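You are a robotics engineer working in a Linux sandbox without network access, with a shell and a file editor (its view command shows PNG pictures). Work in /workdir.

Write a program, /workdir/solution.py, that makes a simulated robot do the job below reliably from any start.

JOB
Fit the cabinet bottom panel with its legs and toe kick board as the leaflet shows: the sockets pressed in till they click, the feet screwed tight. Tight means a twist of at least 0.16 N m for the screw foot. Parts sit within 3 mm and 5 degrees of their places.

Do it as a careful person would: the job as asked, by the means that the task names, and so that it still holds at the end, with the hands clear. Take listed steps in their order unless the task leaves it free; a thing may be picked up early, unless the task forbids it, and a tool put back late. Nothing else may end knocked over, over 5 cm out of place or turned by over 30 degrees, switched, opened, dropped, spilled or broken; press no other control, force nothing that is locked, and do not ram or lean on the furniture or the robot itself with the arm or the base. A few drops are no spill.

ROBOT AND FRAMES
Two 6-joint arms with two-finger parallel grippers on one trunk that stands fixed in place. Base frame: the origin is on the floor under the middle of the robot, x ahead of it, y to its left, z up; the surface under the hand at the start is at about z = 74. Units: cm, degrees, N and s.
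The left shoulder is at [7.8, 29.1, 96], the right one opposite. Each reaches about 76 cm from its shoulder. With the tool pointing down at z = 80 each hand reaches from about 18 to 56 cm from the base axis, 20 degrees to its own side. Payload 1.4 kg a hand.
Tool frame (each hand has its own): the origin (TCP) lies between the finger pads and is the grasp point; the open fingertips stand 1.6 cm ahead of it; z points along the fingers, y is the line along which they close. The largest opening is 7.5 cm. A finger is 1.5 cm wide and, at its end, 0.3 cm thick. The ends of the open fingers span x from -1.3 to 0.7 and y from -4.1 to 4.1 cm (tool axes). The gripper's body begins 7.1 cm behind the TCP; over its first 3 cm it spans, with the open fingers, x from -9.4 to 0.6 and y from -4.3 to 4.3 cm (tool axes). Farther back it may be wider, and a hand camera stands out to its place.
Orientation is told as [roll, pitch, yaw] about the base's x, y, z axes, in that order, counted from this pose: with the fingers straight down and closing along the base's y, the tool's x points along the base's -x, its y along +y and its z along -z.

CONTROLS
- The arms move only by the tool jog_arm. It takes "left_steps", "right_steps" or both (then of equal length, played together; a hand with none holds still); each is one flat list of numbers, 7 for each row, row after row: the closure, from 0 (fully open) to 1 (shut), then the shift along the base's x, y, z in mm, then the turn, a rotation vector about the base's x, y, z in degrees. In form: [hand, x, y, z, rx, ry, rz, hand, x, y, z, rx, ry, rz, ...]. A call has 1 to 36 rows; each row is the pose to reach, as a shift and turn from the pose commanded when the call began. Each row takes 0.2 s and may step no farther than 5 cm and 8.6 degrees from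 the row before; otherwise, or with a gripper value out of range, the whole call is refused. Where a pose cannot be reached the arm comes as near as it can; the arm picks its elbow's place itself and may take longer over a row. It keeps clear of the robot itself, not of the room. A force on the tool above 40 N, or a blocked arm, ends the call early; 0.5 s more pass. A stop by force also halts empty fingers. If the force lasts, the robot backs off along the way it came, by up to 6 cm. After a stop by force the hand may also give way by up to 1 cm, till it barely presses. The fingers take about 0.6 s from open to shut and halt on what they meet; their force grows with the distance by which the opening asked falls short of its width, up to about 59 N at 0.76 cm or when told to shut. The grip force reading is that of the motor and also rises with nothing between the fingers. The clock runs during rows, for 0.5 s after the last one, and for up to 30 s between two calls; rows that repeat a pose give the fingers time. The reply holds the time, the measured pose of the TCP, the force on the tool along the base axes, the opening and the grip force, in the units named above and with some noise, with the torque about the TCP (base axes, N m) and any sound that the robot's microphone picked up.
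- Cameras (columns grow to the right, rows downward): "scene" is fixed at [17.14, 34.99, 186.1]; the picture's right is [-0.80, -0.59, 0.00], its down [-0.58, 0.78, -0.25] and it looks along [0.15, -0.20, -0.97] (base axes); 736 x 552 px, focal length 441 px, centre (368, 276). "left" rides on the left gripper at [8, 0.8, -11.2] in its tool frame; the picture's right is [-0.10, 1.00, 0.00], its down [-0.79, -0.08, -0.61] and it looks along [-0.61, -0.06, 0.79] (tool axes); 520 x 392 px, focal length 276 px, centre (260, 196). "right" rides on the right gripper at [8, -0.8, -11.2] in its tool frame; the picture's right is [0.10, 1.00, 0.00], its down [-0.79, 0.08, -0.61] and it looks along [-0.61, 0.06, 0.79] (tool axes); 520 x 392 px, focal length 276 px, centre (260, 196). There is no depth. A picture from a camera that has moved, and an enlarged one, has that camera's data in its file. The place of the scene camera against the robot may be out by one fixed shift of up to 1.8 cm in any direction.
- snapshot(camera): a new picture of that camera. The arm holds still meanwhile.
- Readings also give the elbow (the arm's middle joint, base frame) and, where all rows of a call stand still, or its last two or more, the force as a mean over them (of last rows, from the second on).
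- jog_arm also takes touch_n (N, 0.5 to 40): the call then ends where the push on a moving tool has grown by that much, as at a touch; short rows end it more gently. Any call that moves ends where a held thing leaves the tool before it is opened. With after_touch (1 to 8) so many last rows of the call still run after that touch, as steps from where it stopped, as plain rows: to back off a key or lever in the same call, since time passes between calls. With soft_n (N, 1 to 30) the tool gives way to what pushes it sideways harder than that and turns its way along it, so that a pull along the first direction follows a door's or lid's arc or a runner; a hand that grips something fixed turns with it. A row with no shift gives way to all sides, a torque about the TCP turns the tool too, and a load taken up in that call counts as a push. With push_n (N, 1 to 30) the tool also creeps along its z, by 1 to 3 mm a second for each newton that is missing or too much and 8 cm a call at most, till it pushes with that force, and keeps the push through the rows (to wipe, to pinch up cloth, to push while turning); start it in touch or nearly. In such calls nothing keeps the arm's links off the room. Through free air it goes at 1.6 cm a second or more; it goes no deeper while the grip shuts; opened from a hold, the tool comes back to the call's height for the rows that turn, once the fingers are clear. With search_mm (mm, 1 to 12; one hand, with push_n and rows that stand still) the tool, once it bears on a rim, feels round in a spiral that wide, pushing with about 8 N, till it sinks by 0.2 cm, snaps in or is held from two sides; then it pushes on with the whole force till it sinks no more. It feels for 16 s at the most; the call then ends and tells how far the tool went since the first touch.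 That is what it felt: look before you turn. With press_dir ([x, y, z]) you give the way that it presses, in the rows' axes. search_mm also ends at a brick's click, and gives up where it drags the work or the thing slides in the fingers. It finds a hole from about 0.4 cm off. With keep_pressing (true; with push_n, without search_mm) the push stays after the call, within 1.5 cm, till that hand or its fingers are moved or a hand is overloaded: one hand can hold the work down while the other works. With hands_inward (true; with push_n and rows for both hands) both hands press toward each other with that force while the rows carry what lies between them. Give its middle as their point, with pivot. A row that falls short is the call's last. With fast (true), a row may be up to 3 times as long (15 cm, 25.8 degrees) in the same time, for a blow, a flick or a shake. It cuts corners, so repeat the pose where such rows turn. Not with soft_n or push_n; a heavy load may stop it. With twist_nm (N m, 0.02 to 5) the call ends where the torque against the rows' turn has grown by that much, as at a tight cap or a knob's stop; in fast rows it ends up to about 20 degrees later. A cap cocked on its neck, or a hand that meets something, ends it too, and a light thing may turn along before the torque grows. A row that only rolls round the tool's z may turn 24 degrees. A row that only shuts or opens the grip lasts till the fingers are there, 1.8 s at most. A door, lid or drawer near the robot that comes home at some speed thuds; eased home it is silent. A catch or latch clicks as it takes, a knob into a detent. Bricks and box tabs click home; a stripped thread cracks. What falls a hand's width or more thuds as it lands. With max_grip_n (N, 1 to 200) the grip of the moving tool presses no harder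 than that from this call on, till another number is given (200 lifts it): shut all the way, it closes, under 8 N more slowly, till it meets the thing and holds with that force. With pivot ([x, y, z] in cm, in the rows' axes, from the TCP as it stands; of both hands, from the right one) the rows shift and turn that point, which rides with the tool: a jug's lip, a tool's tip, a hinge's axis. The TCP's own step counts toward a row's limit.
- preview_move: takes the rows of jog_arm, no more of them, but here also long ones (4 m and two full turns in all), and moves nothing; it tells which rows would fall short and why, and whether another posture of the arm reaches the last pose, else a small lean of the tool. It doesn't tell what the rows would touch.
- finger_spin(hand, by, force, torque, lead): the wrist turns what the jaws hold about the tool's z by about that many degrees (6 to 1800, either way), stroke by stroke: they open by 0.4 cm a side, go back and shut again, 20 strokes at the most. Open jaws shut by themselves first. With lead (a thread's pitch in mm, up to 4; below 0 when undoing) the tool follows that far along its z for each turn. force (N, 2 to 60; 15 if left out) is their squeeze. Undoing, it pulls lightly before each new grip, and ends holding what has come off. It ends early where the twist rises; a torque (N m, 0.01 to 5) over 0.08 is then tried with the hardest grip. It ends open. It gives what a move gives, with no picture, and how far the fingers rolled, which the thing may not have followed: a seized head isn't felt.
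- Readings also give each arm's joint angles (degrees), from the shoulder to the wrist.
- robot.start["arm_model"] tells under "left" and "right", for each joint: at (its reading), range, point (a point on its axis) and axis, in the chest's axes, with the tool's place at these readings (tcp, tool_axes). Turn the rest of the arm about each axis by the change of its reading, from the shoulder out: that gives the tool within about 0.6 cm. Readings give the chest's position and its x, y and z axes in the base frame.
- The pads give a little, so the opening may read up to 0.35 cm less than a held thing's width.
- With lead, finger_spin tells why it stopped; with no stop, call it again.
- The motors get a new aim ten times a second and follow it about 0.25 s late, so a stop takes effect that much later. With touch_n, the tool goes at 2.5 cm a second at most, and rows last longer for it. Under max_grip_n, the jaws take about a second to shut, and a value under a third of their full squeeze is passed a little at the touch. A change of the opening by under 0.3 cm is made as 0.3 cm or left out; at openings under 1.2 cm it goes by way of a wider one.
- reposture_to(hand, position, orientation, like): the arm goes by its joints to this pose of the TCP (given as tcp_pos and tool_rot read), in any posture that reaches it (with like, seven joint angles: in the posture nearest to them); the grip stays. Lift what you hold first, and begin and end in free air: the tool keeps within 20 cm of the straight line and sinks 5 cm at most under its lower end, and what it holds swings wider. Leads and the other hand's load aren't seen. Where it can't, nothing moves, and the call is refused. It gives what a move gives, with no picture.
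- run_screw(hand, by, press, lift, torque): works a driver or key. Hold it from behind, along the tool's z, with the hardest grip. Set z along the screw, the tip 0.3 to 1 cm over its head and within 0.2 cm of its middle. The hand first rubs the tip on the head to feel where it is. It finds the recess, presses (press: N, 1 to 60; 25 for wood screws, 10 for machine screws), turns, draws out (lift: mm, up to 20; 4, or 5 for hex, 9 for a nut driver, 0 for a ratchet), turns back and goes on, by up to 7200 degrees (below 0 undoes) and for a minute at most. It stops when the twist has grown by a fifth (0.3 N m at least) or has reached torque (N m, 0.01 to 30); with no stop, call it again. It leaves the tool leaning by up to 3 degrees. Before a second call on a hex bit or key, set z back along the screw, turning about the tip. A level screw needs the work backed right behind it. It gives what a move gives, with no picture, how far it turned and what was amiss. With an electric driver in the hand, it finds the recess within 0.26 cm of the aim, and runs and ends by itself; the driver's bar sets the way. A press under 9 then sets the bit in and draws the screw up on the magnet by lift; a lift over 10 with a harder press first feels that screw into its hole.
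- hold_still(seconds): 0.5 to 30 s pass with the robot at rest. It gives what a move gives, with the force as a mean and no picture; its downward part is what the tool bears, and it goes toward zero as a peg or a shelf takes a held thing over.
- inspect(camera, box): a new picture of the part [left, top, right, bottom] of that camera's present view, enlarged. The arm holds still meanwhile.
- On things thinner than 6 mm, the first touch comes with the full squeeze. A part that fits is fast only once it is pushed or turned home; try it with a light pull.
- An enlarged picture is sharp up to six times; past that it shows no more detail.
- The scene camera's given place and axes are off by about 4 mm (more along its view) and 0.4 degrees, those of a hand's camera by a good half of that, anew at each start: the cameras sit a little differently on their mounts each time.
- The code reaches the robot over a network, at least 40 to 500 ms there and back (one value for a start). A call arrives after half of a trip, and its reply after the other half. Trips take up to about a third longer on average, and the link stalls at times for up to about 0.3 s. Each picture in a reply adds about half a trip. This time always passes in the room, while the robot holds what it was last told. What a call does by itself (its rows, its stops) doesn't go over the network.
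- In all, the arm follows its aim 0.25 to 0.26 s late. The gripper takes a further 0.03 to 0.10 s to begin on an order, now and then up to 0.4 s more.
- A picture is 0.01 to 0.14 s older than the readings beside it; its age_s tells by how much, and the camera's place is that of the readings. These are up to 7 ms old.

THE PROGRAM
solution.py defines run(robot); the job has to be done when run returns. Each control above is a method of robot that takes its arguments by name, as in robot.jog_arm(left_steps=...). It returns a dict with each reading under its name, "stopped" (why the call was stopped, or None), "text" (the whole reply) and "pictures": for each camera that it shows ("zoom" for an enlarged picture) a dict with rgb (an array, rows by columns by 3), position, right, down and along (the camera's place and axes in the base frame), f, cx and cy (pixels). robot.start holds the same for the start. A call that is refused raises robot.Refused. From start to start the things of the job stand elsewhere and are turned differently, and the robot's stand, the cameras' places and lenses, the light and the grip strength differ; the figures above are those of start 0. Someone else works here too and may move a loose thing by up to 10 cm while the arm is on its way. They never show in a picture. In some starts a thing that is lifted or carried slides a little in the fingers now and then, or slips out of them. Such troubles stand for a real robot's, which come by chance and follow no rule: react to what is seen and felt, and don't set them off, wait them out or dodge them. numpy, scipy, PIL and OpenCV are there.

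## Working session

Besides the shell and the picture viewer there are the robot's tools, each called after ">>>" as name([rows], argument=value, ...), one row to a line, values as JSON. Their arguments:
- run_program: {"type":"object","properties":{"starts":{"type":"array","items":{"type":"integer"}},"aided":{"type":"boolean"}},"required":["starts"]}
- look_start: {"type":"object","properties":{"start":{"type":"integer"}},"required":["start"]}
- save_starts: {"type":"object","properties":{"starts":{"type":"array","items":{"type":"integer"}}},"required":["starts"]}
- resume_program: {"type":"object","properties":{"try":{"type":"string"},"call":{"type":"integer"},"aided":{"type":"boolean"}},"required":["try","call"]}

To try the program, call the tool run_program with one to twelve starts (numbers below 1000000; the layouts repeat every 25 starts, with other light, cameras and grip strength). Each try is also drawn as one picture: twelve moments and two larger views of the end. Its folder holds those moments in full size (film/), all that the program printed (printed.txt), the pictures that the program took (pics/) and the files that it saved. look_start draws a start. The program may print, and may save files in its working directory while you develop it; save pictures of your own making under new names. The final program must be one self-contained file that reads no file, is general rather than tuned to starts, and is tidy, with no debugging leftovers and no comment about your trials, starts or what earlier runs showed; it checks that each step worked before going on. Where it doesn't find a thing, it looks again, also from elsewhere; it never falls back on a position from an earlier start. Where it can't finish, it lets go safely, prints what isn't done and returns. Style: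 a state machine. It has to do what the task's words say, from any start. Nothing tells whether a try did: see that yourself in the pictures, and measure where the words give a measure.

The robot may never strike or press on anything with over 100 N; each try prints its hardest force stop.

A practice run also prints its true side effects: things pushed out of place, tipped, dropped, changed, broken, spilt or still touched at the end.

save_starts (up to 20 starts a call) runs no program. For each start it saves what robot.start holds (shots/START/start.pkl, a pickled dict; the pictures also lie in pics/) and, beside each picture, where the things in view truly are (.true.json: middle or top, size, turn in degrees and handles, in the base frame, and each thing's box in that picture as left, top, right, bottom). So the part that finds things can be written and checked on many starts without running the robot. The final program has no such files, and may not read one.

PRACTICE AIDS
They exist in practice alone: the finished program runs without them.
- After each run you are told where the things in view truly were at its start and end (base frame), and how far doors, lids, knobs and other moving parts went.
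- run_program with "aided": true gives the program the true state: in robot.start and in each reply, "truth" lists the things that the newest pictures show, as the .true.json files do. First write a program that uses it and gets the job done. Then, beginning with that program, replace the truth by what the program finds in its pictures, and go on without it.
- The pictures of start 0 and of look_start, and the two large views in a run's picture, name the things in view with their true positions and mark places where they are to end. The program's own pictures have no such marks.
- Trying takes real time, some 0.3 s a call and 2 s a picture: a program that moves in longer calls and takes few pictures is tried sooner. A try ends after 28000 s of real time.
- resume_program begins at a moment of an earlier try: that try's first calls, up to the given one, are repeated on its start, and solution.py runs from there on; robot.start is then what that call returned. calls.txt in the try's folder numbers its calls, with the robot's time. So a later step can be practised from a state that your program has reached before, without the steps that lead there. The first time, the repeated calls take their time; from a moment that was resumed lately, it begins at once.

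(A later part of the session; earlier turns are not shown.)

```bash
cd /workdir && cat src/70_job.py
```

```text
# ---------------------------------------------------------------- the job

State = Enum('State', 'FIND_PANEL CALIBRATE SURVEY CHOOSE READ_TENON MEASURE_BOARD APPROACH GRASP CARRY SET_DOWN '
                      'LINE_UP ENTER PRESS_HOME VERIFY SCREW COMB HANG TRUE_BOARD VERIFY_BOARD RECOVER FINISH DONE')
STEPS = ([(kind, station) for kind in (SOCKETS, LEGS) for station in range(4)] + [(CLIPS, 2), (CLIPS, 3)]
         + [(FEET, station) for station in range(4)] + [(BOARDS, 2)])
UNDERNEATH = {'leg': 'socket', 'clip': 'leg', 'foot': 'leg'}
MOST_SETBACKS, MOST_STATES, MOST_SEARCHES, MOST_ENTRIES = 40, 1200, 3, 6
TIGHT_TWIST = 0.4
CLIP_TRUST = 0.75                                       # how much the clips' turn tells of where the board stands


class Job:
    """The state machine: each state is a method that returns the next state."""

    def __init__(self, robot):
        self.robot, self.scene = robot, SceneCamera(robot)
        self.arms = [Arm(robot, 'left'), Arm(robot, 'right')]
        self.world, self.steps, self.calibrated = None, list(STEPS), []
        self.arm, self.part, self.move, self.grip = self.arms[0], None, None, None
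        self.searches, self.entries, self.setbacks, self.trouble = 0, 0, 0, ''
        self.lost_at, self.views, self.board_error = None, [], 0.0

    def run(self, state=State.FIND_PANEL):
        for count in itertools.count():
            debug('==', state.name, self.steps[:1] and (self.steps[0][0].name, self.steps[0][1]))
            checkpoint(self, state)
            if state is State.DONE:
                return
            if count == MOST_STATES:
                state = self.give_up('it takes too many tries')
            try:
                state = getattr(self, state.name.lower())()
            except (Setback, self.robot.Refused) as trouble:
                debug('SETBACK', trouble)
                self.setbacks += 1
                if state is State.FINISH:
                    self.report()
                    return
                state = State.RECOVER if self.setbacks < MOST_SETBACKS else self.give_up(str(trouble))

    def give_up(self, reason):
        self.trouble = reason
        return State.FINISH

    def report(self):
        for kind, station in self.steps:
            print(f'Not done: {kind.name}' + ('' if kind is BOARDS else f' at station {station + 1}'))
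        print(f'Gave up: {self.trouble}' if self.steps else 'All parts are fitted.')

    # ---- getting about

    def obstacles(self):
        return self.world.obstacles(self.grip and self.grip.part)

    def park(self, arm):
        if not arm.parked:
            arm.open_to(FULL_OPENING)
            travel(arm, arm.parking, self.obstacles())
            arm.parked = True

    def use(self, arm):
        """One arm works at a time."""
        self.park(self.arms[1 - self.arms.index(arm)])
        self.arm = arm

    def look_at(self, point, distances=(34, 40), slant=20, bearing=None, across=np.zeros(3)):
        """A hand camera's view of a point, about slant degrees off the vertical; None if neither hand gets there.

        bearing: the side from which to look.  across: a direction that is to lie along the picture's width.
        """
        for arm in sorted(self.calibrated, key=lambda arm: -arm.side * point[1] - 10 * (arm is self.arm)):
            tools = viewpoints(arm, point, distances, self.obstacles(), TABLE_Z + 16)
            if len(tools):
                cameras, joints = tools @ camera_in_tool(arm.side), arm.joints_near(tools)
                rays = cameras[:, :3, 3] - point
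                wanted = UP if bearing is None else (rot_about('z', bearing) @ rot_about('y', slant))[:, 2]
                costs = (np.maximum(np.degrees(np.arccos(0.9999 * unit(rays) @ wanted)), slant * (bearing is None)) - norm(rays) / 2
                         + abs(joints - arm.joints).max(1) / 5 + abs(joints[:, 5]) / 8 - 200 * abs(cameras[:, :3, 0] @ across))
                self.use(arm)
                arm.open_to(FULL_OPENING)
                travel(arm, tools[costs.argmin()], self.obstacles())
                return arm.look()
        return None

    def scene_view(self, point):
        """The scene camera's enlarged view round a point, with the arms marked as hiding things."""
        view = self.scene.zoom(point, 44)
        for arm in self.arms:
            arm.mark_in(view)
        return view

    def fit_panel(self, view, loosely=False):
        """The panel in a view, close to where it is taken to lie."""
        things = self.world.things(self.grip and self.grip.part) + ([(self.part.kind.shape, self.grip.frame)] if self.grip else [])
        spread, reach = ([1, 1, 0.2, 0.25, 0.25, 3], 1.2) if loosely else ([0.3, 0.3, 0.2, 0.25, 0.25, 0.5], 0.7)
        found = fit(view, PANEL, self.world.panel, spread, view.mask(things, 3), reach)
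        debug('  panel', step_between(self.world.panel, found.frame), '%.2f %.2f %.2f' % found[2:], 'WIDE' * loosely)
        keep('panel', view, [(PANEL, found.frame)], view.mask(things, 3))
        return found

    def relocate_panel(self, view):
        """Takes the panel to lie where this view and the scene camera's show it best."""
        world, last = self.world, self.world.panel
        views, places, merits = [view, self.scene_view(last[:3, 3])], [last], []
        for each in views:
            world.place_panel(best_match(each, PANEL, turned(PANEL, last, range(-24, 25, 3)), 12, each.hidden)[0])
            places.append(self.fit_panel(each, loosely=True).frame)
        for place in places:
            world.place_panel(place)
            merits.append(sum(found.support * ramp(found.cover, 0, 0.15) for found in map(self.fit_panel, views)) + 0.25 * (place is last))
        world.place_panel(places[np.argmax(merits)])
        debug('  RELOCATED', step_between(last, world.panel), np.array(merits))

    def see_panel(self, view):
        """The panel's pose as this view has it, or None; the world follows if it has moved."""
        found = self.fit_panel(view)
        if found.support < 0.6 and found.cover > 0.07:
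            self.relocate_panel(view)
            found = self.fit_panel(view)
        if found.support < 0.35:
            return None
        if found.cover > 0.07:
            self.world.place_panel(found.frame)
        return found.frame

    def see_board(self, view, guess):
        """The board's pose near its seat, as this view has it against the panel; None if it doesn't show."""
        if self.see_panel(view) is None:
            return None
        hidden = self.world.hiding(view, BOARD, guess, self.part)
        start, _ = best_match(view, BOARD, [guess @ pose([along, 0, 0]) for along in sorted(np.arange(-9, 9.1, 0.5), key=abs)], 0.7, hidden)
        found = fit(view, BOARD, start, [1, 0.5, 0.03, 0.2, 0.2, 1.5], hidden, 0.7, guess[:3, :3])
        debug('  board', step_between(guess, found.frame), '%.2f %.2f %.2f' % found[2:], step_between(self.world.seats(BOARDS, 2)[0], found.frame), truth_all(self))
        keep('board', view, [(BOARD, found.frame), (PANEL, self.world.panel)], hidden)
        return found.frame @ pose([-self.board_error, 0, 0]) if shows_there(found, BOARDS) and found.support > 0.5 else None

    def clip_turn(self, view, clip, station):
        """By how much the clip at a station is turned off the front."""
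        seat, angles = self.world.seats(CLIPS, station)[0], np.arange(-60, 61, 3)
        hidden = self.world.hiding(view, CLIP, seat, clip)
        scores = [match(view, CLIP, seat @ turn('z', angle), 0, hidden)[0] - abs(angle) / 2000 for angle in angles]
        found = fit(view, CLIP, seat @ turn('z', angles[np.argmax(scores)]), [0.1, 0.1, 0.05, 0.2, 0.2, 3], hidden, 0.3)
        keep('turn', view, [(CLIP, found.frame)], hidden)
        debug('  turn', angles[np.argmax(scores)], '%.1f' % wrapped(yaw_of(found.frame) - yaw_of(seat)), '%.2f %.2f' % (max(scores), max(scores) - scores[20]))
        return wrapped(yaw_of(found.frame) - yaw_of(seat))

    def lose(self, part, view=None):
        if part in self.world.loose:
            self.world.loose.remove(part)
        self.world.missed.append(part)
        self.setbacks += 1
        if self.setbacks >= MOST_SETBACKS:
            return self.give_up(f'the {part.kind.name} is lost')
        self.lost_at, self.views = part.middle, [view] if view else []
        return State.SURVEY

    # ---- finding out where things are

    def find_panel(self):
        for attempt in range(4):
            for arm in self.arms:
                arm.reposture(joints_for(arm.side, turn('z', 8 * attempt * arm.side) @ arm.parking))
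                arm.parked = True
            panel = self.scene.find_panel()
            if panel is not None:
                self.world = World(panel)
                return State.CALIBRATE
        return self.give_up('the panel is not to be seen')

    def calibrate(self):
        for arm in self.arms:
            if arm not in self.calibrated:
                self.use(arm)
                if not calibrate(arm, self.world.panel, self.obstacles()):
                    self.world = None
                    raise Setback(f'the {arm.name} camera does not find the panel')
                self.calibrated.append(arm)
        return State.SURVEY

    def survey(self):
        """Looks over the table till all things are found, beginning where the last one was lost."""
        world, first = self.world, self.world.fixtures[1][0] is UNSEEN
        points = [world.panel[:3, 3] + [x, side * y, 0] for side in (-1, 1) for x, y in ((-12, 17), (12, 17), (12, 41), (-12, 41))]
        views, self.views = self.views, []
        if first:
            views = [view for view in map(self.look_at, points) if view]
            for arm in self.arms:
                self.park(arm)
            views.append(self.scene.look())
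            world.find_table(views)
            world.find_leaflet(views[-1])
            world.update(views)
        start = world.panel[:3, 3] if self.lost_at is None else self.lost_at
        points += [start] * 2 + [world.panel[:3, 3] + [x, y, 0] for x, y in ((-18, 0), (17, 0), (0, 28), (0, -28), (0, 54), (0, -54))]
        for count, point in enumerate(sorted(points, key=lambda point: norm(point - start))):
            if not any(world.missing(kind) for kind, _ in self.steps):
                break
            view = self.look_at(point, (26, 32), 25 + 8 * self.searches, 100 * self.searches + 180 * count + 90)
            if view:
                views = views[-5:] + [view]
                self.see_panel(view)
                if len(views) > 1:
                    world.update(views)
        self.searches = self.searches + 1 if any(world.missing(kind) for kind, _ in self.steps) else 0
        self.lost_at = None
        if first:
            world.racks = [(RACK, upright(part.frame, TABLE_Z)) for part in world.parts(BOARDS)]
        show_world(self, views)
        return State.CHOOSE

    def read_tenon(self):
        """Finds how a standing leg's tenon is turned, from its holder or from the side."""
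        part, world = self.part, self.world
        if part.sunk and world.parts(HOLDERS[0]):
            part.frame = upright(pose(part.frame[:3, 3], world.parts(HOLDERS[0])[0].frame[:3, :3]), part.frame[2, 3])
            part.examined = True
            return State.CHOOSE
        point, choices, others = apply(part.frame, [0, 0, 1.5]), [], world.things(part) + world.supports()
        sights = apply(part.frame, [[x, y, 0.3] for x, y in rectangle(1.8, 1.8)] + [[0, 0, 5]])
        for arm in self.arms:
            tools = viewpoints(arm, point, (20, 25, 30, 36), self.obstacles(), TABLE_Z + 9)
            for tool, eye in zip(tools, (tools @ camera_in_tool(arm.side))[:, :3, 3]):
                slant = np.degrees(np.arccos(unit(eye - point)[2]))
                blocked = np.any([shape.blocks(apply(inv(at), eye), apply(inv(at), sights), norm(sights - eye) - 0.5) for shape, at in others], 0)
                choices.append((max(52 - slant, 0) + abs(arm.joints_near(tool) - arm.joints).max() / 10 + norm(eye - point) / 5 + 25 * blocked.sum()
                                + 8 * (arm is not self.move.arm) + 20 * sum(norm(eye - tried) < 12 for tried in part.read_from), arm, tool, eye))
        if not choices:
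            part.out_of_sight = True
            return State.CHOOSE
        _, arm, tool, eye = min(choices, key=lambda choice: choice[0])
        self.use(arm)
        arm.open_to(FULL_OPENING)
        travel(arm, tool, self.obstacles())
        view = arm.zoom(arm.look(), part.middle, 11)
        found = read_tenon(view, part.frame, world.hiding(view, LEG, part.frame, part))
        debug('  tenon', step_between(part.frame, found.frame), yaw_of(found.frame), '%.2f %.2f %.2f' % found[2:], truth_of(self, part))
        keep('tenon', view, [(LEG, found.frame)])
        if found.score >= 0.35:
            part.frame = upright(found.frame, part.frame[2, 3]) if lean_of(found.frame) < 4 else found.frame
        elif not part.confirmed:
            return self.lose(part, view)
        part.read_from.append(eye)
        part.examined = found.support > 0.6 or len(part.read_from) > 2
        return State.CHOOSE

    def measure_board(self):
        """Finds the board's ends and the side with the brackets, from above."""
        part, world, tries = self.part, self.world, len(self.part.read_from)
        bearing = yaw_of(part.frame) + 180 * tries + 90 if tries else None
        view = self.look_at(part.middle + 4 * UP, (28, 33, 38), 12 * bool(tries), bearing, part.frame[:3, 0]) or self.scene_view(part.middle)
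        hidden = world.hiding(view, BOARD, part.frame, part)
        guess, _ = best_match(view, BOARD, turned(BOARD, part.frame, range(-6, 7, 2)), 6, hidden)
        found = fit(view, BOARD, guess, [1, 1, 0.5, 0.2, 0.2, 8], hidden, 0.8)
        debug('  measure', step_between(part.frame, found.frame), '%.2f %.2f %.2f' % found[2:], apply(found.frame, BOARD.middle), truth_of(self, part))
        keep('measure', view, [(BOARD, found.frame)], hidden)
        if shows_there(found, BOARDS):
            part.frame = upright(found.frame, max(found.frame[2, 3], TABLE_Z))
        elif not part.confirmed:
            return self.lose(part, view)
        part.frame, plain = world.facing([view], part)
        debug('  yaw %.1f' % yaw_of(part.frame))
        part.read_from.append(view.eye)
        part.examined = (plain > 0.5 and found.cover > 0.85) or tries > 1
        return State.CHOOSE

    # ---- moving a part

    def choose(self):
        """Decides which part is moved next, with which hand, and where to."""
        if not self.steps:
            return State.FINISH
        world, (kind, station) = self.world, self.steps[0]
        if (kind.name, station) in world.fitted:
            self.part = world.fitted[kind.name, station]
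            return State.SCREW
        if not world.parts(kind):
            return State.SURVEY if self.searches < MOST_SEARCHES else self.give_up(f'no {kind.name} is to be found')
< truncated lines 281-482 >
...try.touch - 1), entry.force, place=(0, 0) if kind is FEET else None)
        inside = grip.offset[2] < entry.inside and norm(grip.offset[:2]) < 0.9 and (kind is not FEET or grip.offset[2] > 0.6)
        debug('  ENTRY', kind.name, tries, '%.2f' % grip.offset[2], 'IN' if inside else 'OUT', grip.arm.clicked)
        return State.PRESS_HOME if inside or (kind is SOCKETS and (tries or grip.arm.clicked)) else self.draw_back()

    def draw_back(self):
        """Lifts the part off its hole for another try, unless it proves to be caught in there."""
        grip, part = self.grip, self.part
        height = grip.press(grip.entry.touch + (0.8 if part.kind is FEET else 1.3), 0, 8)
        if part.kind is FEET and not grip.swings():
            grip.press(height - 0.8, grip.entry.force)
            return self.leave()
        if part.kind is SOCKETS and (grip.arm.clicked or height < grip.entry.touch - 0.2):
            return self.leave(pressed=grip.arm.clicked or part.failures > 1)
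        self.entries += 1
        if self.entries > MOST_ENTRIES + 1:
            raise Setback(f'the {part.kind.name} does not go home')
        return State.LINE_UP

    def leave(self, pressed=True):
        """Lets go of a part in its hole; one that is not pressed home yet is taken anew."""
        part = self.part
        self.grip.let_go()
        self.grip = None
        if pressed:
            return State.VERIFY
        part.failures, part.seated = part.failures + 1, True
        return State.CHOOSE if part.failures < MOST_ENTRIES else self.give_up(f'the {part.kind.name} does not click')

    def press_home(self):
        grip, kind = self.grip, self.part.kind
        if kind is SOCKETS:
            inside = grip.offset[2] < grip.entry.inside
            for force in (18, 23, 27, 31, 35) if inside else (18, 25):
                if not (grip.arm.clicked or grip.arm.stopped):
                    grip.press(grip.offset[2], force)
            if not grip.arm.clicked:
                return self.leave(pressed=False) if inside and grip.arm.stopped else self.draw_back()
        elif kind is not FEET:
            for force in (2, 2, 2, 2, 4, 7, 11):
                if grip.offset[2] > 0.25:
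                    grip.press(max(grip.offset[2] - 2, -0.2), force)
            if grip.offset[2] > 0.45:
                if kind is LEGS:
                    grip.take_anew()
                return self.draw_back()
        if kind is CLIPS:
            self.true_clip()
        return self.leave()

    def true_clip(self):
        """Turns the held clip till its eye points straight to the front."""
        grip, world = self.grip, self.world
        for _ in range(4):
            view = grip.arm.look()
            grip.refit(view, world)
            self.see_panel(view)
            error = wrapped(yaw_of(grip.frame) - yaw_of(world.panel) - 180)
            debug('  clip error %.1f' % error, truth_of(self, grip.part, grip.frame))
            if abs(error) < 0.7:
                return
            grip.goal = grip.goal @ turn('z', -error)
            grip.press(grip.offset[2], 0.5, 2)

    def verify(self):
        """Looks whether the part sits on its seat."""
        part, world, (kind, station) = self.part, self.world, self.steps[0]
        seat, clicked = inv(world.panel) @ self.move.target, kind is SOCKETS and self.arm.clicked
        raised = pose(1.25 * UP * (kind is FEET))
        for bearing in (None, 90, -90):
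            view = self.arm.look() if bearing is None else self.look_at(part.middle, (26, 32), 45, bearing)
            if view:
                self.see_panel(view)
                part.frame, part.sunk = world.panel @ seat @ raised, bool(kind.sunk)
                askew = self.clip_turn(view, part, station) if kind is CLIPS else 0
                part.frame = part.frame @ turn('z', askew)
                score, weight = world.evidence([view], part.shape, part.frame, part)
                debug('  verify %.2f %.2f' % (score, weight), part.middle, truth_of(self, part))
                keep('verify', view, [(kind.shape, part.frame)])
                if score > 0.45 and 3.5 < abs(askew) < 30 and bearing is None and part.failures < 2:
                    part.failures, part.seated = part.failures + 1, True
                    return State.GRASP
                if clicked or score > 0.45:
                    world.loose.remove(part)
                    world.fitted[kind.name, station] = part
                    if kind is not FEET:
                        self.steps.pop(0)
                    return State.CHOOSE
        return self.lose(part)

    def screw(self):
        """Turns a foot in, stroke by stroke, and tightens it."""
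        part, world, (kind, station) = self.part, self.world, self.steps[0]
        arm, grips = choose_stroke(self.arms, part.frame, world.obstacles(part))
        if not arm:
            choice = self.clear_way([part])
            if not choice:
                return self.give_up('there is no room to turn a foot')
            self.part, self.move = choice
            return State.APPROACH
        hold, point = FEET.holds[0], part.frame[:3, 3]
        self.use(arm)
        arm.open_to(hold.width + hold.play)
        travel(arm, backed_off(part.frame @ grips[0]), self.obstacles())
        view = arm.look()
        self.see_panel(view)
        hidden = world.hiding(view, part.shape, part.frame, part)
        found = fit(view, part.shape, part.frame, [0.3, 0.3, 0.2, 1, 1, 0.1], hidden, 0.6)
        debug('  stroke', arm.name, 7.5 * (len(grips) - 1), 'tilt %.0f' % lean_of(grips[0] @ turn('x', 180)), step_between(part.frame, found.frame), '%.2f %.2f %.2f' % found[2:])
        keep('foot', view, [(FOOT, found.frame)], hidden)
        foot = shifted(part.frame, (found.frame[:3, 3] - part.frame[:3, 3]) * [0.5, 0.5, 0] * (found.support > 0.5))
        lowest = world.seats(kind, station)[0][2, 3]

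        def aims(tools, force):
            return [arm.aim_for(foot @ tool, -force * UP, foot[:3, 3]) for tool in tools]

        arm.line(backed_off(foot @ grips[0], 0.5), foot @ grips[0])
        free_twist, turns = 0.1, 0.0
        while turns < 9:
            arm.work_fingers(0)
            if not grips_something(arm, hold):
                raise Setback('the fingers missed the foot')
            stopped = arm.play(aims(grips[1:], 3), twist_nm=0.25)
            reached = int(np.argmin([norm(step_between(foot @ grip, arm.tool)[3:]) for grip in grips]))
            turns += reached * 7.5 / 360
            debug('  turned %.2f' % turns, 'twist', arm.twist, step_between(foot @ grips[reached], arm.tool), 'F %.1f' % arm.pressing(), arm.width, stopped and stopped[:60])
            if stopped and self.tighten(foot, max(TIGHT_TWIST, free_twist + 0.28)):
                arm.work_fingers(hold.width + hold.play)
                arm.line(backed_off(arm.tool))
                part.frame = shifted(part.frame, (lowest - part.frame[2, 3]) * UP)
                self.steps.pop(0)
                return State.CHOOSE
            free_twist = free_twist if stopped else arm.twist
            part.frame = shifted(part.frame, -min(0.2 * reached * 7.5 / 360, part.frame[2, 3] - lowest) * UP)
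            foot[2, 3] = part.frame[2, 3]
            arm.open_to(6.0)
            arm.play(aims([grips[reached]] * 2, 0))
            if arm.play(aims(grips[reached::-2], 0) + aims(grips[:1], 0), fast=True):
                raise Setback('the hand was stopped on its way round the foot')
            arm.settle()
        del world.fitted[kind.name, station]
        world.loose.append(part)
        raise Setback('the foot does not get tight')

    def tighten(self, foot, twist):
        """Turns the held foot on by single degrees; whether the twist has come up."""
        arm = self.arm
        tool, point = arm.tool, pose(foot[:3, 3])
        for angle in range(1, 22):
            arm.play([arm.aim_for(point @ turn('z', -angle) @ inv(point) @ tool, -min(4 * angle, 8) * UP, foot[:3, 3])])
            debug('  tighten', angle, arm.twist, 'F %.1f' % arm.pressing(), step_between(tool, arm.tool))
            if arm.twist >= twist:
                arm.play([arm.joints_at(arm.tool)] * 2)
                return True
        return False

    # ---- hanging the board

    def follow_board(self):
        """Takes from the scene camera how the board lies in the fingers, since the hand's camera sees neither end."""
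        grip = self.grip
        frame = self.see_board(self.scene_view(self.world.panel[:3, 3] + 4 * UP), grip.frame)
        if frame is not None:
            grip.held = inv(self.arm.tool) @ frame
        grip.goal = self.world.seats(BOARDS, 2)[0]

    def comb(self):
        """Strokes both clips parallel with the board's pins, from one side and then from the other."""
        grip, sweep = self.grip, BOARDS.sweep
        self.arm.settle()
        grip.move_by([sweep, 0.2, 2.6])
        self.follow_board()
        grip.move_by([sweep, 0.4, 2.4], [sweep, 0.4, 0.6])
        grip.stand_level()
        self.follow_board()
        grip.move_by([sweep, 0.4, 0.6], [PIN_GAP - 0.2, 0, 0.6])
        eyes = grip.place[0] - PIN_GAP
        grip.move_by([2, 0, 0.6], [2, 0, 2.4], [-sweep, 0, 2.4], [-sweep, 0.4, 0.6], [eyes + 0.3 - PIN_GAP, 0, 0.6])
        return State.HANG

    def hang(self):
        """Sets the pins on the inner rims of the eyes and draws them outward till they drop in."""
        grip, entry = self.grip, self.grip.entry
        eyes = grip.place[0] + PIN_GAP
        inward, low = 0.15 + 0.1 * (self.entries % 4), entry.touch - 0.6
        grip.move_by([eyes - 2, 0, 0.6], [eyes - 2, 0, 2.6], [eyes, inward, 2.6], [eyes, inward, 2.1], [eyes, inward, 1.7])
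        debug('  over', truth_now(self))
        grip.push(np.linspace([eyes, inward, 1.7], [eyes, inward, low], 6), np.outer([0, 0, 0, 0, 0.3, 0.7], -entry.force * UP))
        if grip.place[2] > entry.inside:
            grip.push(np.linspace([eyes, inward, low], [eyes, -1.2, low], 12), np.outer(np.tile([1, 0.2], 6), -entry.force * UP))
        if grip.place[2] < entry.inside and grip.place[1] > -0.7:
            for force in (1, 2, 2, 4):
                if grip.place[2] > 0.2:
                    grip.push(np.linspace(grip.place, [grip.place[0], 0, -0.2], 4), [-force * UP] * 4)
        debug('  HANG', self.entries, grip.place, truth_now(self))
        return State.TRUE_BOARD if grip.place[2] < 0.3 and grip.place[1] > -0.7 else self.lift_board()

    def lift_board(self):
        self.grip.move_by([*self.grip.place[:2], 2.6])
        self.entries += 1
        if self.entries > MOST_ENTRIES:
            raise Setback('the pins do not go into the eyes')
        return State.COMB

    def true_board(self):
        """Swings the board on its clips till it stands flush with the panel's ends."""
        grip = self.grip
        grip.move_by([0, 0, 0.4])
        self.follow_board()
        for _ in range(6):
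            grip.push([[0, 0, 0]] * 3, np.outer([0, 0.5, 0.5], -UP))
            if abs(grip.place[0]) < 0.07 and abs(grip.place[1]) < 0.12:
                break
            grip.move_by([0, 0, 0.4])
        debug('  TRUED', grip.place, grip.offset[3:], truth_now(self))
        grip.let_go()
        self.grip = None
        return State.VERIFY_BOARD

    def verify_board(self):
        """Looks, with the hands clear, whether the board stands on its seat and both eyes lie under its pins."""
        part, world = self.part, self.world
        for arm in self.arms:
            self.park(arm)
        part.frame, view = world.seats(BOARDS, 2)[0], self.scene_view(world.panel[:3, 3] + 4 * UP)
        frame = self.see_board(view, part.frame)
        if frame is None:
            return self.lose(part)
        part.frame, part.examined = frame, True
        along, across, *_, askew = step_between(np.eye(4), inv(world.seats(BOARDS, 2)[0]) @ frame)
        turns = [self.clip_turn(view, world.fitted['clip', station], station) for station in (2, 3)]
        part.seated = max(np.abs(turns)) < 12 and abs(across) < 0.4
        if part.seated:
            along += self.board_error
            self.board_error = CLIP_TRUST * (along - EYE_X * np.radians(np.mean(turns)))
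            along -= self.board_error
        debug('  VERIFY %.2f %.2f %.2f error %.2f' % (along, across, askew, self.board_error), np.array(turns), truth_all(self))
        if part.seated and abs(along) < min(0.11 + 0.03 * part.failures, 0.25) and abs(across) < 0.22 and abs(askew) < 1.2:
            world.loose.remove(part)
            world.fitted['board', 2] = part
            self.steps.pop(0)
            return State.CHOOSE
        part.failures, self.setbacks = part.failures + 1, self.setbacks + 1
        part.seated &= part.failures % 4 > 0
        return State.CHOOSE if self.setbacks < MOST_SETBACKS else self.give_up('the board does not stay in its place')

    # ---- after a setback, and at the end

    def recover(self):
        """Gets the hand clear; a part that it still holds is put back, one that it has lost is looked for."""
        arm, grip, part = self.arm, self.grip, self.part
        if grip and grips_something(arm, grip.hold):
            part.failures, grip.mishaps = part.failures + 1, grip.mishaps + 1
            arm.settle()
            if grip.mishaps < 4:
                arm.line(shifted(arm.tool, LIFT * UP))
                self.redirect(direct=False)
                return State.CARRY
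            if grip.mishaps < 6:
                grip.lower()
        self.grip, arm.weight, shut = None, 0.0, arm.closure == 1
        if grip:
            part.frame = grip.frame
        arm.work_fingers(min(max(arm.width, self.move.hold.width if self.move else 0) + 1.5, FULL_OPENING))
        arm.line(backed_off(arm.tool, 0.7 if arm.tool[2, 3] < TABLE_Z + 14 else 0.1))
        arm.reposture(arm.aim)
        if not self.world:
            self.calibrated = []
            return State.FIND_PANEL
        if len(self.calibrated) < 2:
            return State.CALIBRATE
        if part not in self.world.loose:
            return State.CHOOSE
        if self.move.final and norm((part.frame - self.move.target)[:2, 3]) < 2.5:
            arm.clicked = False
            return State.VERIFY_BOARD if part.kind is BOARDS else State.VERIFY
        if not grip:
            part.shunned.append(part.frame @ self.move.grip)
        return self.lose(part) if grip or shut else State.CHOOSE

    def finish(self):
        """Puts down what a hand still holds, takes the hands clear and tells what is left to do."""
        if self.grip:
            grip, self.grip.goal = self.grip, self.part.frame
            travel(grip.arm, grip.tool_for(LIFT), self.obstacles(), grip.load)
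            grip.press(0, 2, 8, (0, 0))
            grip.let_go()
            self.grip = None
        if self.world:
            for arm in self.arms:
                self.park(arm)
        self.report()
        return State.DONE


def run(robot):
    Job(robot).run()
```

```bash
cd /workdir && sed -n 278,486p src/70_job.py
```

```text
            return State.SCREW
        if not world.parts(kind):
            return State.SURVEY if self.searches < MOST_SEARCHES else self.give_up(f'no {kind.name} is to be found')
        parts = [part for part in world.parts(kind) if part.seated] or world.parts(kind)
        choice = (kind is LEGS and self.rescue()) or world.best_move(self.arms, parts, world.seats(kind, station))
        choice = choice or self.clear_way(world.parts(kind))
        if not choice:
            self.searches, world.racks = self.searches + 1, []
            if self.searches > MOST_SEARCHES:
                return self.give_up(f'no {kind.name} can be reached')
            return [self.lose(part) for part in world.parts(kind)][0]
        self.part, self.move = choice
        debug('  move', self.part.kind.name, self.part.middle, 'lean %.0f' % lean_of(self.part.frame), self.part.sunk, self.move.arm.name, self.move.hold[:4], 'tilt %.0f cost %.1f' % (lean_of(self.part.frame @ self.move.grip @ turn('x', 180)), self.move.cost), self.move.final, self.move.target[:3, 3])
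        if self.move.final and kind is LEGS and not self.part.examined:
            return State.READ_TENON
        return State.MEASURE_BOARD if self.part.kind is BOARDS and not self.part.examined else State.APPROACH

    def rescue(self):
        """A part that has to be brought forward before the legs stand in the way, and its move."""
        for part in self.world.loose:
            if part.kind.holds and not part.handy:
                part.handy = part.set_downs > 1 or not self.world.endangered(self.arms, part)
                move = not part.handy and self.world.aside(self.arms, part, self.world.obstacles(part))
                if move:
                    return part, move
        return None

    def clear_way(self, wanted):
        """A thing that lies close to one of the wanted parts, and the move that takes it aside."""
        def gap(other):
            return min(norm(apply(other.frame, other.kind.shape.points) - part.middle).min() for part in wanted if part is not other)

        others = [other for other in self.world.loose if other.kind.holds and [other] != wanted and other.set_downs < 3]
        for other in sorted(others, key=gap):
            move = gap(other) < 14 and self.world.aside(self.arms, other, self.world.obstacles(other))
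            if move:
                return other, move
        return None

    def approach(self):
        """Brings the hand before the part and makes sure that it still lies there."""
        part, move, world = self.part, self.move, self.world
        self.use(move.arm)
        move.arm.open_to(move.hold.width + move.hold.play)
        travel(move.arm, backed_off(part.frame @ move.grip), self.obstacles())
        view, before = move.arm.look(), part.frame
        hidden = world.hiding(view, part.shape, part.frame, part)
        guess, _ = best_match(view, part.shape, [before], 1.5, hidden)
        if part.kind is BOARDS:
            guess = before @ pose([0, (inv(before) @ guess)[1, 3], 0])
            found = fit(view, BOARD, guess, [0.1, 1, 0.02, 0.5, 0.1, 4], hidden, 0.5, before[:3, :3])
        else:
            found = fit(view, part.shape, guess, ON_TABLE if lean_of(guess) % 170 < 3 else LYING, hidden)
        found = found._replace(frame=found.frame if part.kind.period else without_spin(found.frame, before))
        moved = step_between(before, found.frame)
        debug('  seen', moved, '%.2f %.2f %.2f' % found[2:], truth_of(self, part))
        keep('pick', view, [(part.shape, found.frame)], hidden)
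        if found.cover > 0.2 and not shows_there(found, part.kind):
            return State.GRASP if part.confirmed else self.lose(part, view)
        part.frame = found.frame
        if norm(part.middle - apply(before, part.kind.shape.middle)) > 1.2 or norm(moved[3:]) > (3 if part.kind is BOARDS else 12):
            part.examined, part.read_from = False, []
            return State.CHOOSE
        return State.GRASP

    def grasp(self):
        part, move, arm = self.part, self.move, self.arm
        tool, seated, part.seated = part.frame @ move.grip, part.seated, False
        arm.line(backed_off(tool, 0.5), tool)
        miss = step_between(tool, arm.tool)
        if norm(miss[:3]) < 0.8:
            arm.work_fingers(0)
        debug('  grasp', miss, arm.width, step_between(tool, arm.tool))
        if norm(miss[:3]) >= 0.8 or not grips_something(arm, move.hold):
            raise Setback(f'the fingers missed the {part.kind.name}')
        self.grip, self.entries = Grip(move, part), 0
        if seated and move.final and abs(self.grip.offset[5]) < 45:
            return State.TRUE_BOARD if part.kind is BOARDS else State.PRESS_HOME
        if move.hold.pad == PAST_TIPS:
            arm.line(self.grip.tool_for())
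            return State.SET_DOWN
        arm.line(shifted(tool, LIFT * UP))
        self.grip.check()
        debug('  lifted', step_between(shifted(tool, LIFT * UP), arm.tool), 'F %.1f' % arm.pressing())
        if arm.pressing() < -3:
            raise Setback(f'the {part.kind.name} does not come free')
        part.sunk = False
        if part.kind is not BOARDS:
            self.grip.refit(arm.look(), self.world)
        return State.COMB if part.kind is BOARDS and move.final and norm(self.grip.place[:2]) < 3 else State.CARRY

    def redirect(self, direct):
        """Gives the held part a new goal: its seat (if direct), a stop, or else the place that it came from."""
        grip, part, world, (kind, station) = self.grip, self.part, self.world, self.steps[0]
        held = self.move._replace(grip=inv(grip.held))
        if part.kind is kind:
            _, move = world.best_move(self.arms, [part], world.seats(kind, station), held, direct) or (part, None)
        else:
            move = world.aside(self.arms, part, world.obstacles(part), held)
        self.move = move or held._replace(target=part.frame, final=False)
        grip.goal = self.move.target
        debug('  replanned', self.move.final, grip.goal[:3, 3])

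    def carry(self):
        """Takes the part over its goal, or to a stop if it has slid so that the hand can't work there."""
        grip, arm = self.grip, self.grip.arm
        rise = self.part.kind.rise if self.move.final else LIFT
        tools, slid = grip.tool_for()[None], step_between(self.move.grip, inv(grip.held))
        if (norm(slid[:3]) > 0.7 or norm(slid[3:]) > 8) and np.isinf(
                posture_costs(arm, tools, rise) + crowding_costs(arm, tools, [grip.hold], rise, self.obstacles())):
            self.redirect(direct=not self.part.failures)
            rise = self.part.kind.rise if self.move.final else LIFT
        tools = [shifted(grip.tool_by([self.part.kind.sweep * self.move.final, 0, 0]), (rise + more) * UP) for more in (2, 1.3, 0.6, 0)]
        tool = next((tool for tool in tools if joint_margin(arm.joints_near(tool)) > 12), tools[-1])
        travel(arm, tool, self.obstacles(), grip.load)
        grip.check()
        debug('  arrived', step_between(tool, arm.tool), arm.joints)
        if not self.move.final:
            return State.SET_DOWN
        return State.COMB if self.part.kind is BOARDS else State.LINE_UP

    def set_down(self):
        grip, part, world = self.grip, self.part, self.world
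        if part.kind is BOARDS:
            grip.move_by([0, 0, 2], [0, 0, 0.6])
            grip.stand_level()
        elif grip.hold.pad != PAST_TIPS:
            grip.refit(grip.arm.look(), world)
            grip.arm.line(grip.tool_for(0.7))
            if grip.press(-0.1, 2, 5, (0, 0)) > 0.5 and len(world.lumps) < 5 and grip.goal is not part.frame:
                world.lumps.append((LUMP, pose(apply(grip.goal, part.kind.shape.middle) * [1, 1, 0] + TABLE_Z * UP)))
                grip.arm.line(shifted(grip.arm.tool, LIFT * UP))
                self.redirect(direct=False)
                return State.CARRY
        grip.let_go()
        self.grip = None
        part.frame, part.sunk, part.shunned = grip.goal, False, []
        part.examined, part.read_from, part.out_of_sight = part.kind is BOARDS, [], False
        part.set_downs += 1
        view = self.arm.look()
        score, _ = world.evidence([view], part.shape, part.frame, part)
        debug('  put %.2f' % score, part.middle, truth_of(self, part))
        keep('put', view, [(part.shape, part.frame)])
        return State.CHOOSE if score > 0.5 or part.kind is BOARDS else self.lose(part, view)

    # ---- fitting a part

    def line_up(self):
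        """Holds the part just over its seat, as a camera sees both."""
        grip, world, (kind, station) = self.grip, self.world, self.steps[0]
        seat, hover = inv(world.panel) @ self.move.target, grip.entry.touch + 0.6
        under = world.fitted.get((UNDERNEATH.get(kind.name), station))
        grip.arm.settle()
        for look in range(3):
            view = grip.arm.look()
            grip.refit(view, world, doubtful=self.entries > 0)
            panel = self.see_panel(view)
            if panel is None and self.see_panel(self.scene_view(world.panel[:3, 3])) is None:
                raise Setback('the panel is not to be seen')
            grip.goal = (world.panel if panel is None else panel) @ seat
            self.move = self.move._replace(target=world.panel @ seat)
            if under:
                grip.goal = shifted(grip.goal, self.mouth_shift(view, under, grip.goal))
            off = grip.offset - np.r_[hover * UP, 0, 0, 0]
            debug('  off', off, truth_of(self, grip.part, grip.frame))
            if look and norm(off[:3]) < 0.5 and norm(off[3:]) < 3:
                break
            if norm(off[:2]) > max(off[2], 1.5):
                grip.arm.line(shifted(grip.arm.tool, 1.5 * UP))
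                return State.CARRY
            grip.arm.line(*[grip.tool_for(hover + up) for up in (0.6 * off[2], 0)[int(off[2] < 1):]])
            grip.check()
        return State.ENTER

    def mouth_shift(self, view, under, goal):
        """How far the top of the socket or leg that takes the held part lies beside the goal's axis."""
        shape = under.shape
        guess = pose(goal[:3, 3] + (under.frame[2, 3] - self.move.target[2, 3]) * UP, under.frame[:3, :3])
        things = [thing for thing in self.world.things(under) if thing[0].colour == 'black' and norm(thing[1][:2, 3] - guess[:2, 3]) > 2]
        hidden = view.mask(things + [(self.part.kind.shape, self.grip.frame)], 3)
        found = fit(view, shape, guess, [0.15, 0.15, 0.03, 1.5, 1.5, 0.2] if under.kind is LEGS else [0.15, 0.15, 0.03, 0.2, 0.2, 1], hidden, 0.4)
        shift = (apply(found.frame, shape.corners.max(0) * UP) - goal[:3, 3]) * [1, 1, 0]
        debug('  mouth', shift, step_between(guess, found.frame), '%.2f %.2f %.2f' % found[2:])
        keep('mouth', view, [(shape, found.frame), (self.part.kind.shape, self.grip.frame)], hidden)
        return shift if found.support > 0.4 else np.zeros(3)

    def enter(self):
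        """Feels the part into its hole, in another manner at each try."""
        grip, kind, entry, tries = self.grip, self.part.kind, self.grip.entry, self.entries
        yaw = {'socket': 2 + tries / 2, 'leg': 6 + tries}.get(kind.name, 0)
        ways = grip.dips(self.obstacles())
        way = ways[tries // 2 % len(ways)]
        if kind is not FEET or grip.feel_rim(-1.25 * way):
            if tries >= MOST_ENTRIES:
                raise Setback(f'the {kind.name} does not go in')
            if tries % 2:
                grip.spiral((0.9 + 0.06 * tries, 0.3), (1, 2), yaw, 33)
            elif kind is SOCKETS or (kind is FEET and not tries):
                grip.spiral((0.15 + 0.08 * tries, 0.6), (0, 3), yaw, 24)
            else:
                grip.tilt_in(way, yaw)
                if grip.offset[2] > entry.inside:
                    grip.spiral((0.6, 0.3), (2, 2), yaw, 14)
        if norm(grip.offset[:2]) < 1.0:
            grip.press(max(grip.offset[2] - 0.3, entry.touch - 1), entry.force, place=(0, 0) if kind is FEET else None)
        inside = grip.offset[2] < entry.inside and norm(grip.offset[:2]) < 0.9 and (kind is not FEET or grip.offset[2] > 0.6)
        debug('  ENTRY', kind.name, tries, '%.2f' % grip.offset[2], 'IN' if inside else 'OUT', grip.arm.clicked)
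        return State.PRESS_HOME if inside or (kind is SOCKETS and (tries or grip.arm.clicked)) else self.draw_back()
```

```bash
cd /workdir && cat src/00_head.py src/10_geometry.py src/20_shapes.py src/25_parts.py
```

```text
"""Fits the cabinet bottom panel with its sockets, legs, clips, feet and toe kick board.

Units: cm, degrees, N.  Poses are 4 x 4 matrices in the base frame.
"""
import itertools
from collections import namedtuple
from enum import Enum

import cv2
import numpy as np
from scipy.ndimage import map_coordinates
from scipy.optimize import least_squares
from scipy.spatial import ConvexHull
from scipy.spatial.transform import Rotation

TABLE_Z = 74.0
PANEL_Z = TABLE_Z + 1.8
UP = np.array([0.0, 0.0, 1.0])


# ---------------------------------------------------------------- geometry

def rot(vector):
    """Rotation matrices from rotation vectors."""
    vector = np.asarray(vector, float)
    return Rotation.from_rotvec(vector.reshape(-1, 3), degrees=True).as_matrix().reshape(vector.shape + (3,))


def rot_about(axis, angle):
    return rot(np.asarray(angle, float)[..., None] * np.eye(3)['xyz'.index(axis)])


def rotvec(matrix):
    return Rotation.from_matrix(matrix).as_rotvec(degrees=True)


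def pose(place=(0, 0, 0), axes=np.eye(3)):
    place, axes = np.asarray(place, float), np.asarray(axes, float)
    out = np.zeros(np.broadcast_shapes(place.shape[:-1], axes.shape[:-2]) + (4, 4))
    out[..., :3, :3], out[..., :3, 3], out[..., 3, 3] = axes, place, 1
    return out


def turn(axis, angle):
    return pose(axes=rot_about(axis, angle))


def inv(frame):
    return np.linalg.inv(frame)


def apply(frame, points):
    """Points of a frame (or of each of several frames) in the outer frame."""
    points = np.asarray(points, float)
    if frame.ndim == 2:
        return points @ frame[:3, :3].T + frame[:3, 3]
    return points @ frame[..., :3, :3].swapaxes(-1, -2) + frame[..., None, :3, 3]


def shifted(frame, shift):
    return pose(shift) @ frame


def nudged(frame, step):
    """A pose shifted by step[:3] and turned about its own origin by step[3:]."""
    return pose(frame[:3, 3] + step[:3], rot(step[3:]) @ frame[:3, :3])


def step_between(start, end):
    return np.r_[end[:3, 3] - start[:3, 3], rotvec(end[:3, :3] @ start[:3, :3].T)]


def unit(vector):
    return vector / (np.linalg.norm(vector, axis=-1, keepdims=True) + 1e-12)


def norm(vector):
    return np.linalg.norm(vector, axis=-1)


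def yaw_of(frame):
    return np.degrees(np.arctan2(frame[1, 0], frame[0, 0]))


def lean_of(frame):
    return np.degrees(np.arccos(np.clip(frame[2, 2], -1, 1)))


def wrapped(angle, period=360):
    return (angle + period / 2) % period - period / 2


def ramp(value, zero, one):
    return np.clip((value - zero) / (one - zero), 0, 1)


# ---------------------------------------------------------------- shapes

def circle(radius, x=0.0, y=0.0, sides=32):
    angle = (np.arange(sides) + 0.5) * 2 * np.pi / sides
    return np.c_[np.cos(angle), np.sin(angle)] * radius / np.cos(np.pi / sides) ** 0.5 + [x, y]


def rectangle(length, width, x=0.0, y=0.0, corner=0.0):
    signs = np.array([[1, 1], [-1, 1], [-1, -1], [1, -1]])
    middles = signs * [length / 2 - corner, width / 2 - corner] + [x, y]
    return np.repeat(middles, 5, 0) + circle(corner, sides=20) if corner else middles


class Solid:
    """A convex outline drawn out from z = low to high, maybe tapered or with holes."""

    def __init__(self, outline, low, high, top=None, holes=()):
        top = outline if top is None else top
        self.low = np.c_[outline, np.full(len(outline), low)]
        self.high = np.c_[top, np.full(len(top), high)]
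        self.corners = np.r_[self.low, self.high]
        self.sides = unit(np.cross(np.roll(self.low, -1, 0) - self.low, self.high - self.low))
        self.normals = np.r_[self.sides, [UP, -UP]]
        self.offsets = np.r_[(self.sides * self.low).sum(1), high, -low]
        self.holes = holes

    def edges(self):
        """Start, end and the normals of the two faces of every edge."""
        ups = np.tile(UP, (len(self.low), 1))
        yield self.low, np.roll(self.low, -1, 0), -ups, self.sides
        yield self.high, np.roll(self.high, -1, 0), ups, self.sides
        yield self.low, self.high, np.roll(self.sides, 1, 0), self.sides
        for hole in self.holes:
            ups = np.tile(UP, (len(hole.low), 1))
            for rim, face, own in ((hole.high, ups, self.high), (hole.low, -ups, self.low)):
                if abs(rim[0, 2] - own[0, 2]) < 1e-3:
                    yield rim, np.roll(rim, -1, 0), face, -hole.sides

    def span(self, eye, rays):
        """Where rays from the eye enter and leave the solid."""
        slope = rays @ self.normals.T
        at = (self.offsets - self.normals @ eye) / np.where(abs(slope) < 1e-9, 1e-9, slope)
        return np.where(slope < 0, at, 0).max(1), np.where(slope >= 0, at, 1e6).min(1)

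    def thickness(self, eye, rays, reach):
        """How much material the rays pass within their reach."""
        enter, leave = self.span(eye, rays)
        leave = np.minimum(leave, reach)
        total = np.maximum(leave - enter, 0)
        for hole in self.holes:
            start, end = hole.span(eye, rays)
            total -= np.maximum(np.minimum(end, leave) - np.maximum(start, enter), 0)
        return total


class Shape:
    """Solids of one colour, with sample points along their edges."""

    def __init__(self, colour, solids, spacing=0.25):
        self.colour, self.solids = colour, solids
        self.corners = np.concatenate([solid.corners for solid in solids])
        self.middle = (self.corners.min(0) + self.corners.max(0)) / 2
        self.size = np.ptp(self.corners, axis=0)
        start, end, first, second = map(np.concatenate, zip(*(e for solid in solids for e in solid.edges())))
        count = np.maximum(np.round(norm(end - start) / spacing), 1).astype(int)
        edge = np.repeat(np.arange(len(count)), count)
        share = np.concatenate([(np.arange(n) + 0.5) / n for n in count])
        self.points = start[edge] + share[:, None] * (end - start)[edge]
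        self.tangents = unit(end - start)[edge]
        self.first, self.second = first[edge], second[edge]
        self.creased = (self.first * self.second).sum(1) < 0.6

    def blocks(self, eye, points, reach):
        rays = unit(points - eye)
        return sum(solid.thickness(eye, rays, reach) for solid in self.solids) > 0.008

    def seen_from(self, eye):
        """Visible edge points, their outward directions, and which of them lie on the outline."""
        rays = unit(self.points - eye)
        first, second = (self.first * rays).sum(1) < 0, (self.second * rays).sum(1) < 0
        keep = np.flatnonzero((first != second) | (first & second & self.creased))
        keep = keep[~self.blocks(eye, self.points[keep], norm(self.points[keep] - eye) - 0.03)]
        points = self.points[keep]
        outward = unit(np.cross(self.tangents[keep], rays[keep]))
        outward *= np.sign((outward * (self.first + self.second)[keep]).sum(1))[:, None]
        return points, outward, ~self.blocks(eye, points + 0.1 * outward, 1e6)

    def resting(self, axes, place):
        """The pose with these axes, its middle over place and its lowest point at place's height."""
        frame = pose(axes=axes)
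        corners = apply(frame, self.corners)
        return shifted(frame, np.asarray(place) - np.r_[apply(frame, self.middle)[:2], corners[:, 2].min()])


FRONT_X, REAR_X, LEG_Y, PEG_X, EYE_X, PIN_Y = -4.8, 7.0, 10.5, 1.8, 3.5, 2.1
STATIONS = [(x, y) for x in (REAR_X, FRONT_X) for y in (LEG_Y, -LEG_Y)]

PANEL = Shape('white', [Solid(rectangle(22, 30), -0.01, 0, holes=[
    Solid(outline, -0.01, 0) for outline in [np.array([[-9.42, 0], [-6.85, -1.8], [-6.85, 1.8]])]
    + [circle(0.54, x, y + peg, 12) for x, y in STATIONS for peg in (-PEG_X, PEG_X)]])], 0.6)
SOCKET = Shape('black', [Solid(rectangle(5.6, 4.4, corner=0.8), 1.0, 1.8),
                         Solid(circle(1.95), 1.8, 3.6, holes=[Solid(rectangle(1.9, 1.9), 1.9, 3.6)])]
               + [Solid(circle(0.5, x, sides=16), 0.1, 1.0) for x in (-PEG_X, PEG_X)])
LEG = Shape('black', [Solid(rectangle(1.5, 1.5), 0, 0.15, rectangle(1.78, 1.78)), Solid(rectangle(1.78, 1.78), 0.15, 1.6),
                      Solid(circle(1.5), 1.6, 7.6, holes=[Solid(circle(0.92, sides=24), 5.0, 7.6)])])
CLIP = Shape('orange', [Solid(circle(2.0), 0, 1.6, holes=[Solid(circle(1.55), 0, 1.6)]),
                        Solid(circle(0.9, EYE_X, sides=24), 0, 1.6, holes=[Solid(circle(0.45, EYE_X, sides=16), 0, 1.6)]),
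                        Solid(rectangle(0.8, 0.8, 2.3), 0, 1.6)])
FOOT = Shape('grey', [Solid(circle(0.87, sides=16), 0, 1.85), Solid(circle(2.3), 1.85, 3.17),
                      Solid(circle(2.3), 3.17, 3.3, circle(2.16))])
BOARD = Shape('brown', [Solid(rectangle(30, 1.2), 0, 9.6)], 0.35)


def fingertips(width):
    """The ends of both fingers in the tool frame."""
    return Shape('black', [Solid(rectangle(3.7, 0.95, -1.25, side * (width / 2 + 0.475)), -2.0, 1.5,
                                 rectangle(1.1, 0.3, 0.05, side * (width / 2 + 0.15))) for side in (1, -1)])


def gripper_body(width):
    """The roots of the fingers and the rails in the tool frame."""
    roots = [Solid(rectangle(10, 2.5, -4.4, side * (width / 2 + 1.25)), -5.1, -2.0,
                   rectangle(3.8, 1.0, -1.3, side * (width / 2 + 0.5))) for side in (1, -1)]
    return Shape('black', roots + [Solid(rectangle(10, width + 5, -4.4), -6.8, -5.1),
                                   Solid(rectangle(10, 8.8, -4.4), -11, -6.3)], 5)


SOCKET_HOLDER = Shape('pink', [Solid(rectangle(15, 16.5), 0, 1.8, holes=[
    Solid(circle(0.55, x, y + peg, 12), 0.8, 1.8) for x in (-4, 4) for y in (-4.25, 4.25) for peg in (-PEG_X, PEG_X)])], 0.6)
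LEG_HOLDER = Shape('pink', [Solid(rectangle(29, 15), 0, 1.8, holes=[
    Solid(outline, 0.2, 1.8) for y in (-4, 4) for outline in (
        circle(0.95, -11.7, y, 16), circle(0.95, -3.9, y, 16), rectangle(1.9, 1.9, 3.6, y), rectangle(1.9, 1.9, 10.6, y))])], 0.6)
LUMP = Shape('wood', [Solid(circle(7.5, sides=12), 0, 2.4)], 5)
RACK = Shape('wood', [Solid(rectangle(14, 6), 0, 2.4)], 5)
BRACKETS = Shape('black', [Solid(rectangle(1.5, 2.2, x, 1.7), 4.3, 5.4) for x in (-LEG_Y, LEG_Y)])
PINS = Shape('white', [Solid(circle(0.4, x, PIN_Y, 12), 2.8, 4.3) for x in (-LEG_Y, LEG_Y)])
BOARD_ROOM = Shape('brown', [Solid(rectangle(31, 2.4), 0, 10.2)] + [Solid(rectangle(2.7, 2.8, x, 2), 2.2, 6) for x in (-LEG_Y, LEG_Y)], 5)
SLAB = Shape('white', [Solid(rectangle(22.2, 30, -0.1), -1.8, 0)], 5)
LEAFLET = Shape('white', [Solid(rectangle(0.3, 42), 0, 29.7)], 1)
STAND = Shape('black', [Solid(rectangle(24.4, 86, 4), 80, 89.5), Solid(circle(4, -2, sides=8), 89.5, 190)]
              + [Solid(circle(5.5, 6, y, 8), 89.5, 100) for y in (-30, 30)], 20)
UNSEEN = Shape('white', [Solid(rectangle(200, 200, 70), -2, 9), Solid(rectangle(100, 200, 71), 0, 26)], 50)

# A way to hold a part: the width between the pads, the point of the pads that lies on its axis, how high that is
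# at the least, how low the fingertips may reach, what it costs, the headings that fit (None: any), where along
# the part's x, and how much wider the fingers open for it.
Hold = namedtuple('Hold', 'width pad height floor cost headings along play', defaults=(None, 0, 1.8))
DEEP_PAD, MID_PAD, TIP_PAD, VERY_TIPS, PAST_TIPS = (-1.0, -1.0), (-0.5, 0.1), (-0.15, 0.9), (0, 1.35), (0, 1.95)
# A kind of thing: how many there are, the turn after which it looks the same, the leans at which it can rest,
# what shows of it in a holder and how deep it sinks there, how high over its seat it arrives, its weight,
# its holds, those that are only for tight spots, how far to each side of its seat it is worked, and the force
# that snaps it home.
Kind = namedtuple('Kind', 'name shape count period leans sunk depth rise weight holds spare_holds sweep snap',
                  defaults=([('x', 0)], None, 0, 0, 0, [], [], 0, 0))
SOCKETS = Kind('socket', SOCKET, 4, 180, [('x', 0), ('x', 30), ('x', 98), ('y', 115), ('x', 180)],
               Shape('black', SOCKET.solids[:2]), 1.0, 2.2, 0.35,
               [Hold(3.9, TIP_PAD, 2.6, 2.0, 0), Hold(4.4, TIP_PAD, 1.4, -9, 1.5, (0, 180))],
               [Hold(3.9, TIP_PAD, 3.0, 2.0, 1), Hold(3.9, VERY_TIPS, 3.1, 2.0, 5)], snap=23)
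LEGS = Kind('leg', LEG, 4, 0, [('x', 0), ('x', 90), ('x', 180)], Shape('black', LEG.solids[2:]), 1.6, 2.8, 0.45,
            [Hold(3.0, MID_PAD, 4.4, 0, 0), Hold(3.0, MID_PAD, 6.0, 0, 0.4),
             Hold(3.0, TIP_PAD, 4.2, 0, 0.6), Hold(3.0, TIP_PAD, 6.2, 0, 0.9)],
            [Hold(3.0, TIP_PAD, 2.5, 0, 2), Hold(3.0, TIP_PAD, 6.9, 0, 2), Hold(3.0, PAST_TIPS, 4.5, 0, 2)])
CLIPS = Kind('clip', CLIP, 2, 360, [('x', 0), ('x', 90)], None, 0, 7.2, 0.1, [Hold(4.0, TIP_PAD, 0.8, 0.2, 0)],
             [Hold(1.8, TIP_PAD, 0.8, 0.2, 4, along=EYE_X)])
FEET = Kind('foot', FOOT, 4, 0, [('x', 0), ('x', 52), ('x', 90), ('x', 180)], Shape('grey', FOOT.solids[1:]), 1.6, 2.8, 0.3,
            [Hold(4.7, MID_PAD, 2.55, -9, 0), Hold(4.7, TIP_PAD, 2.55, 1.8, 0.2)],
            [Hold(4.7, TIP_PAD, 2.9, -9, 1), Hold(4.7, VERY_TIPS, 2.9, -9, 5)])
BOARDS = Kind('board', BOARD, 1, 180, rise=3.0, weight=2.6, sweep=4.0,
              holds=[Hold(1.2, DEEP_PAD, 8.4, 0, abs(along) / 2, (0, 180), along) for along in (0, -2.5, 2.5)],
              spare_holds=[Hold(1.2, DEEP_PAD, 8.4, 0, 4, (0, 180), along) for along in (-6, 6)])
HOLDERS = [Kind('leg holder', LEG_HOLDER, 1, 180), Kind('socket holder', SOCKET_HOLDER, 1, 180)]
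ASSEMBLY = Shape('black', [Solid(circle(2.4, x, y, 12), 0, 10.4) for x, y in STATIONS], 5)
```

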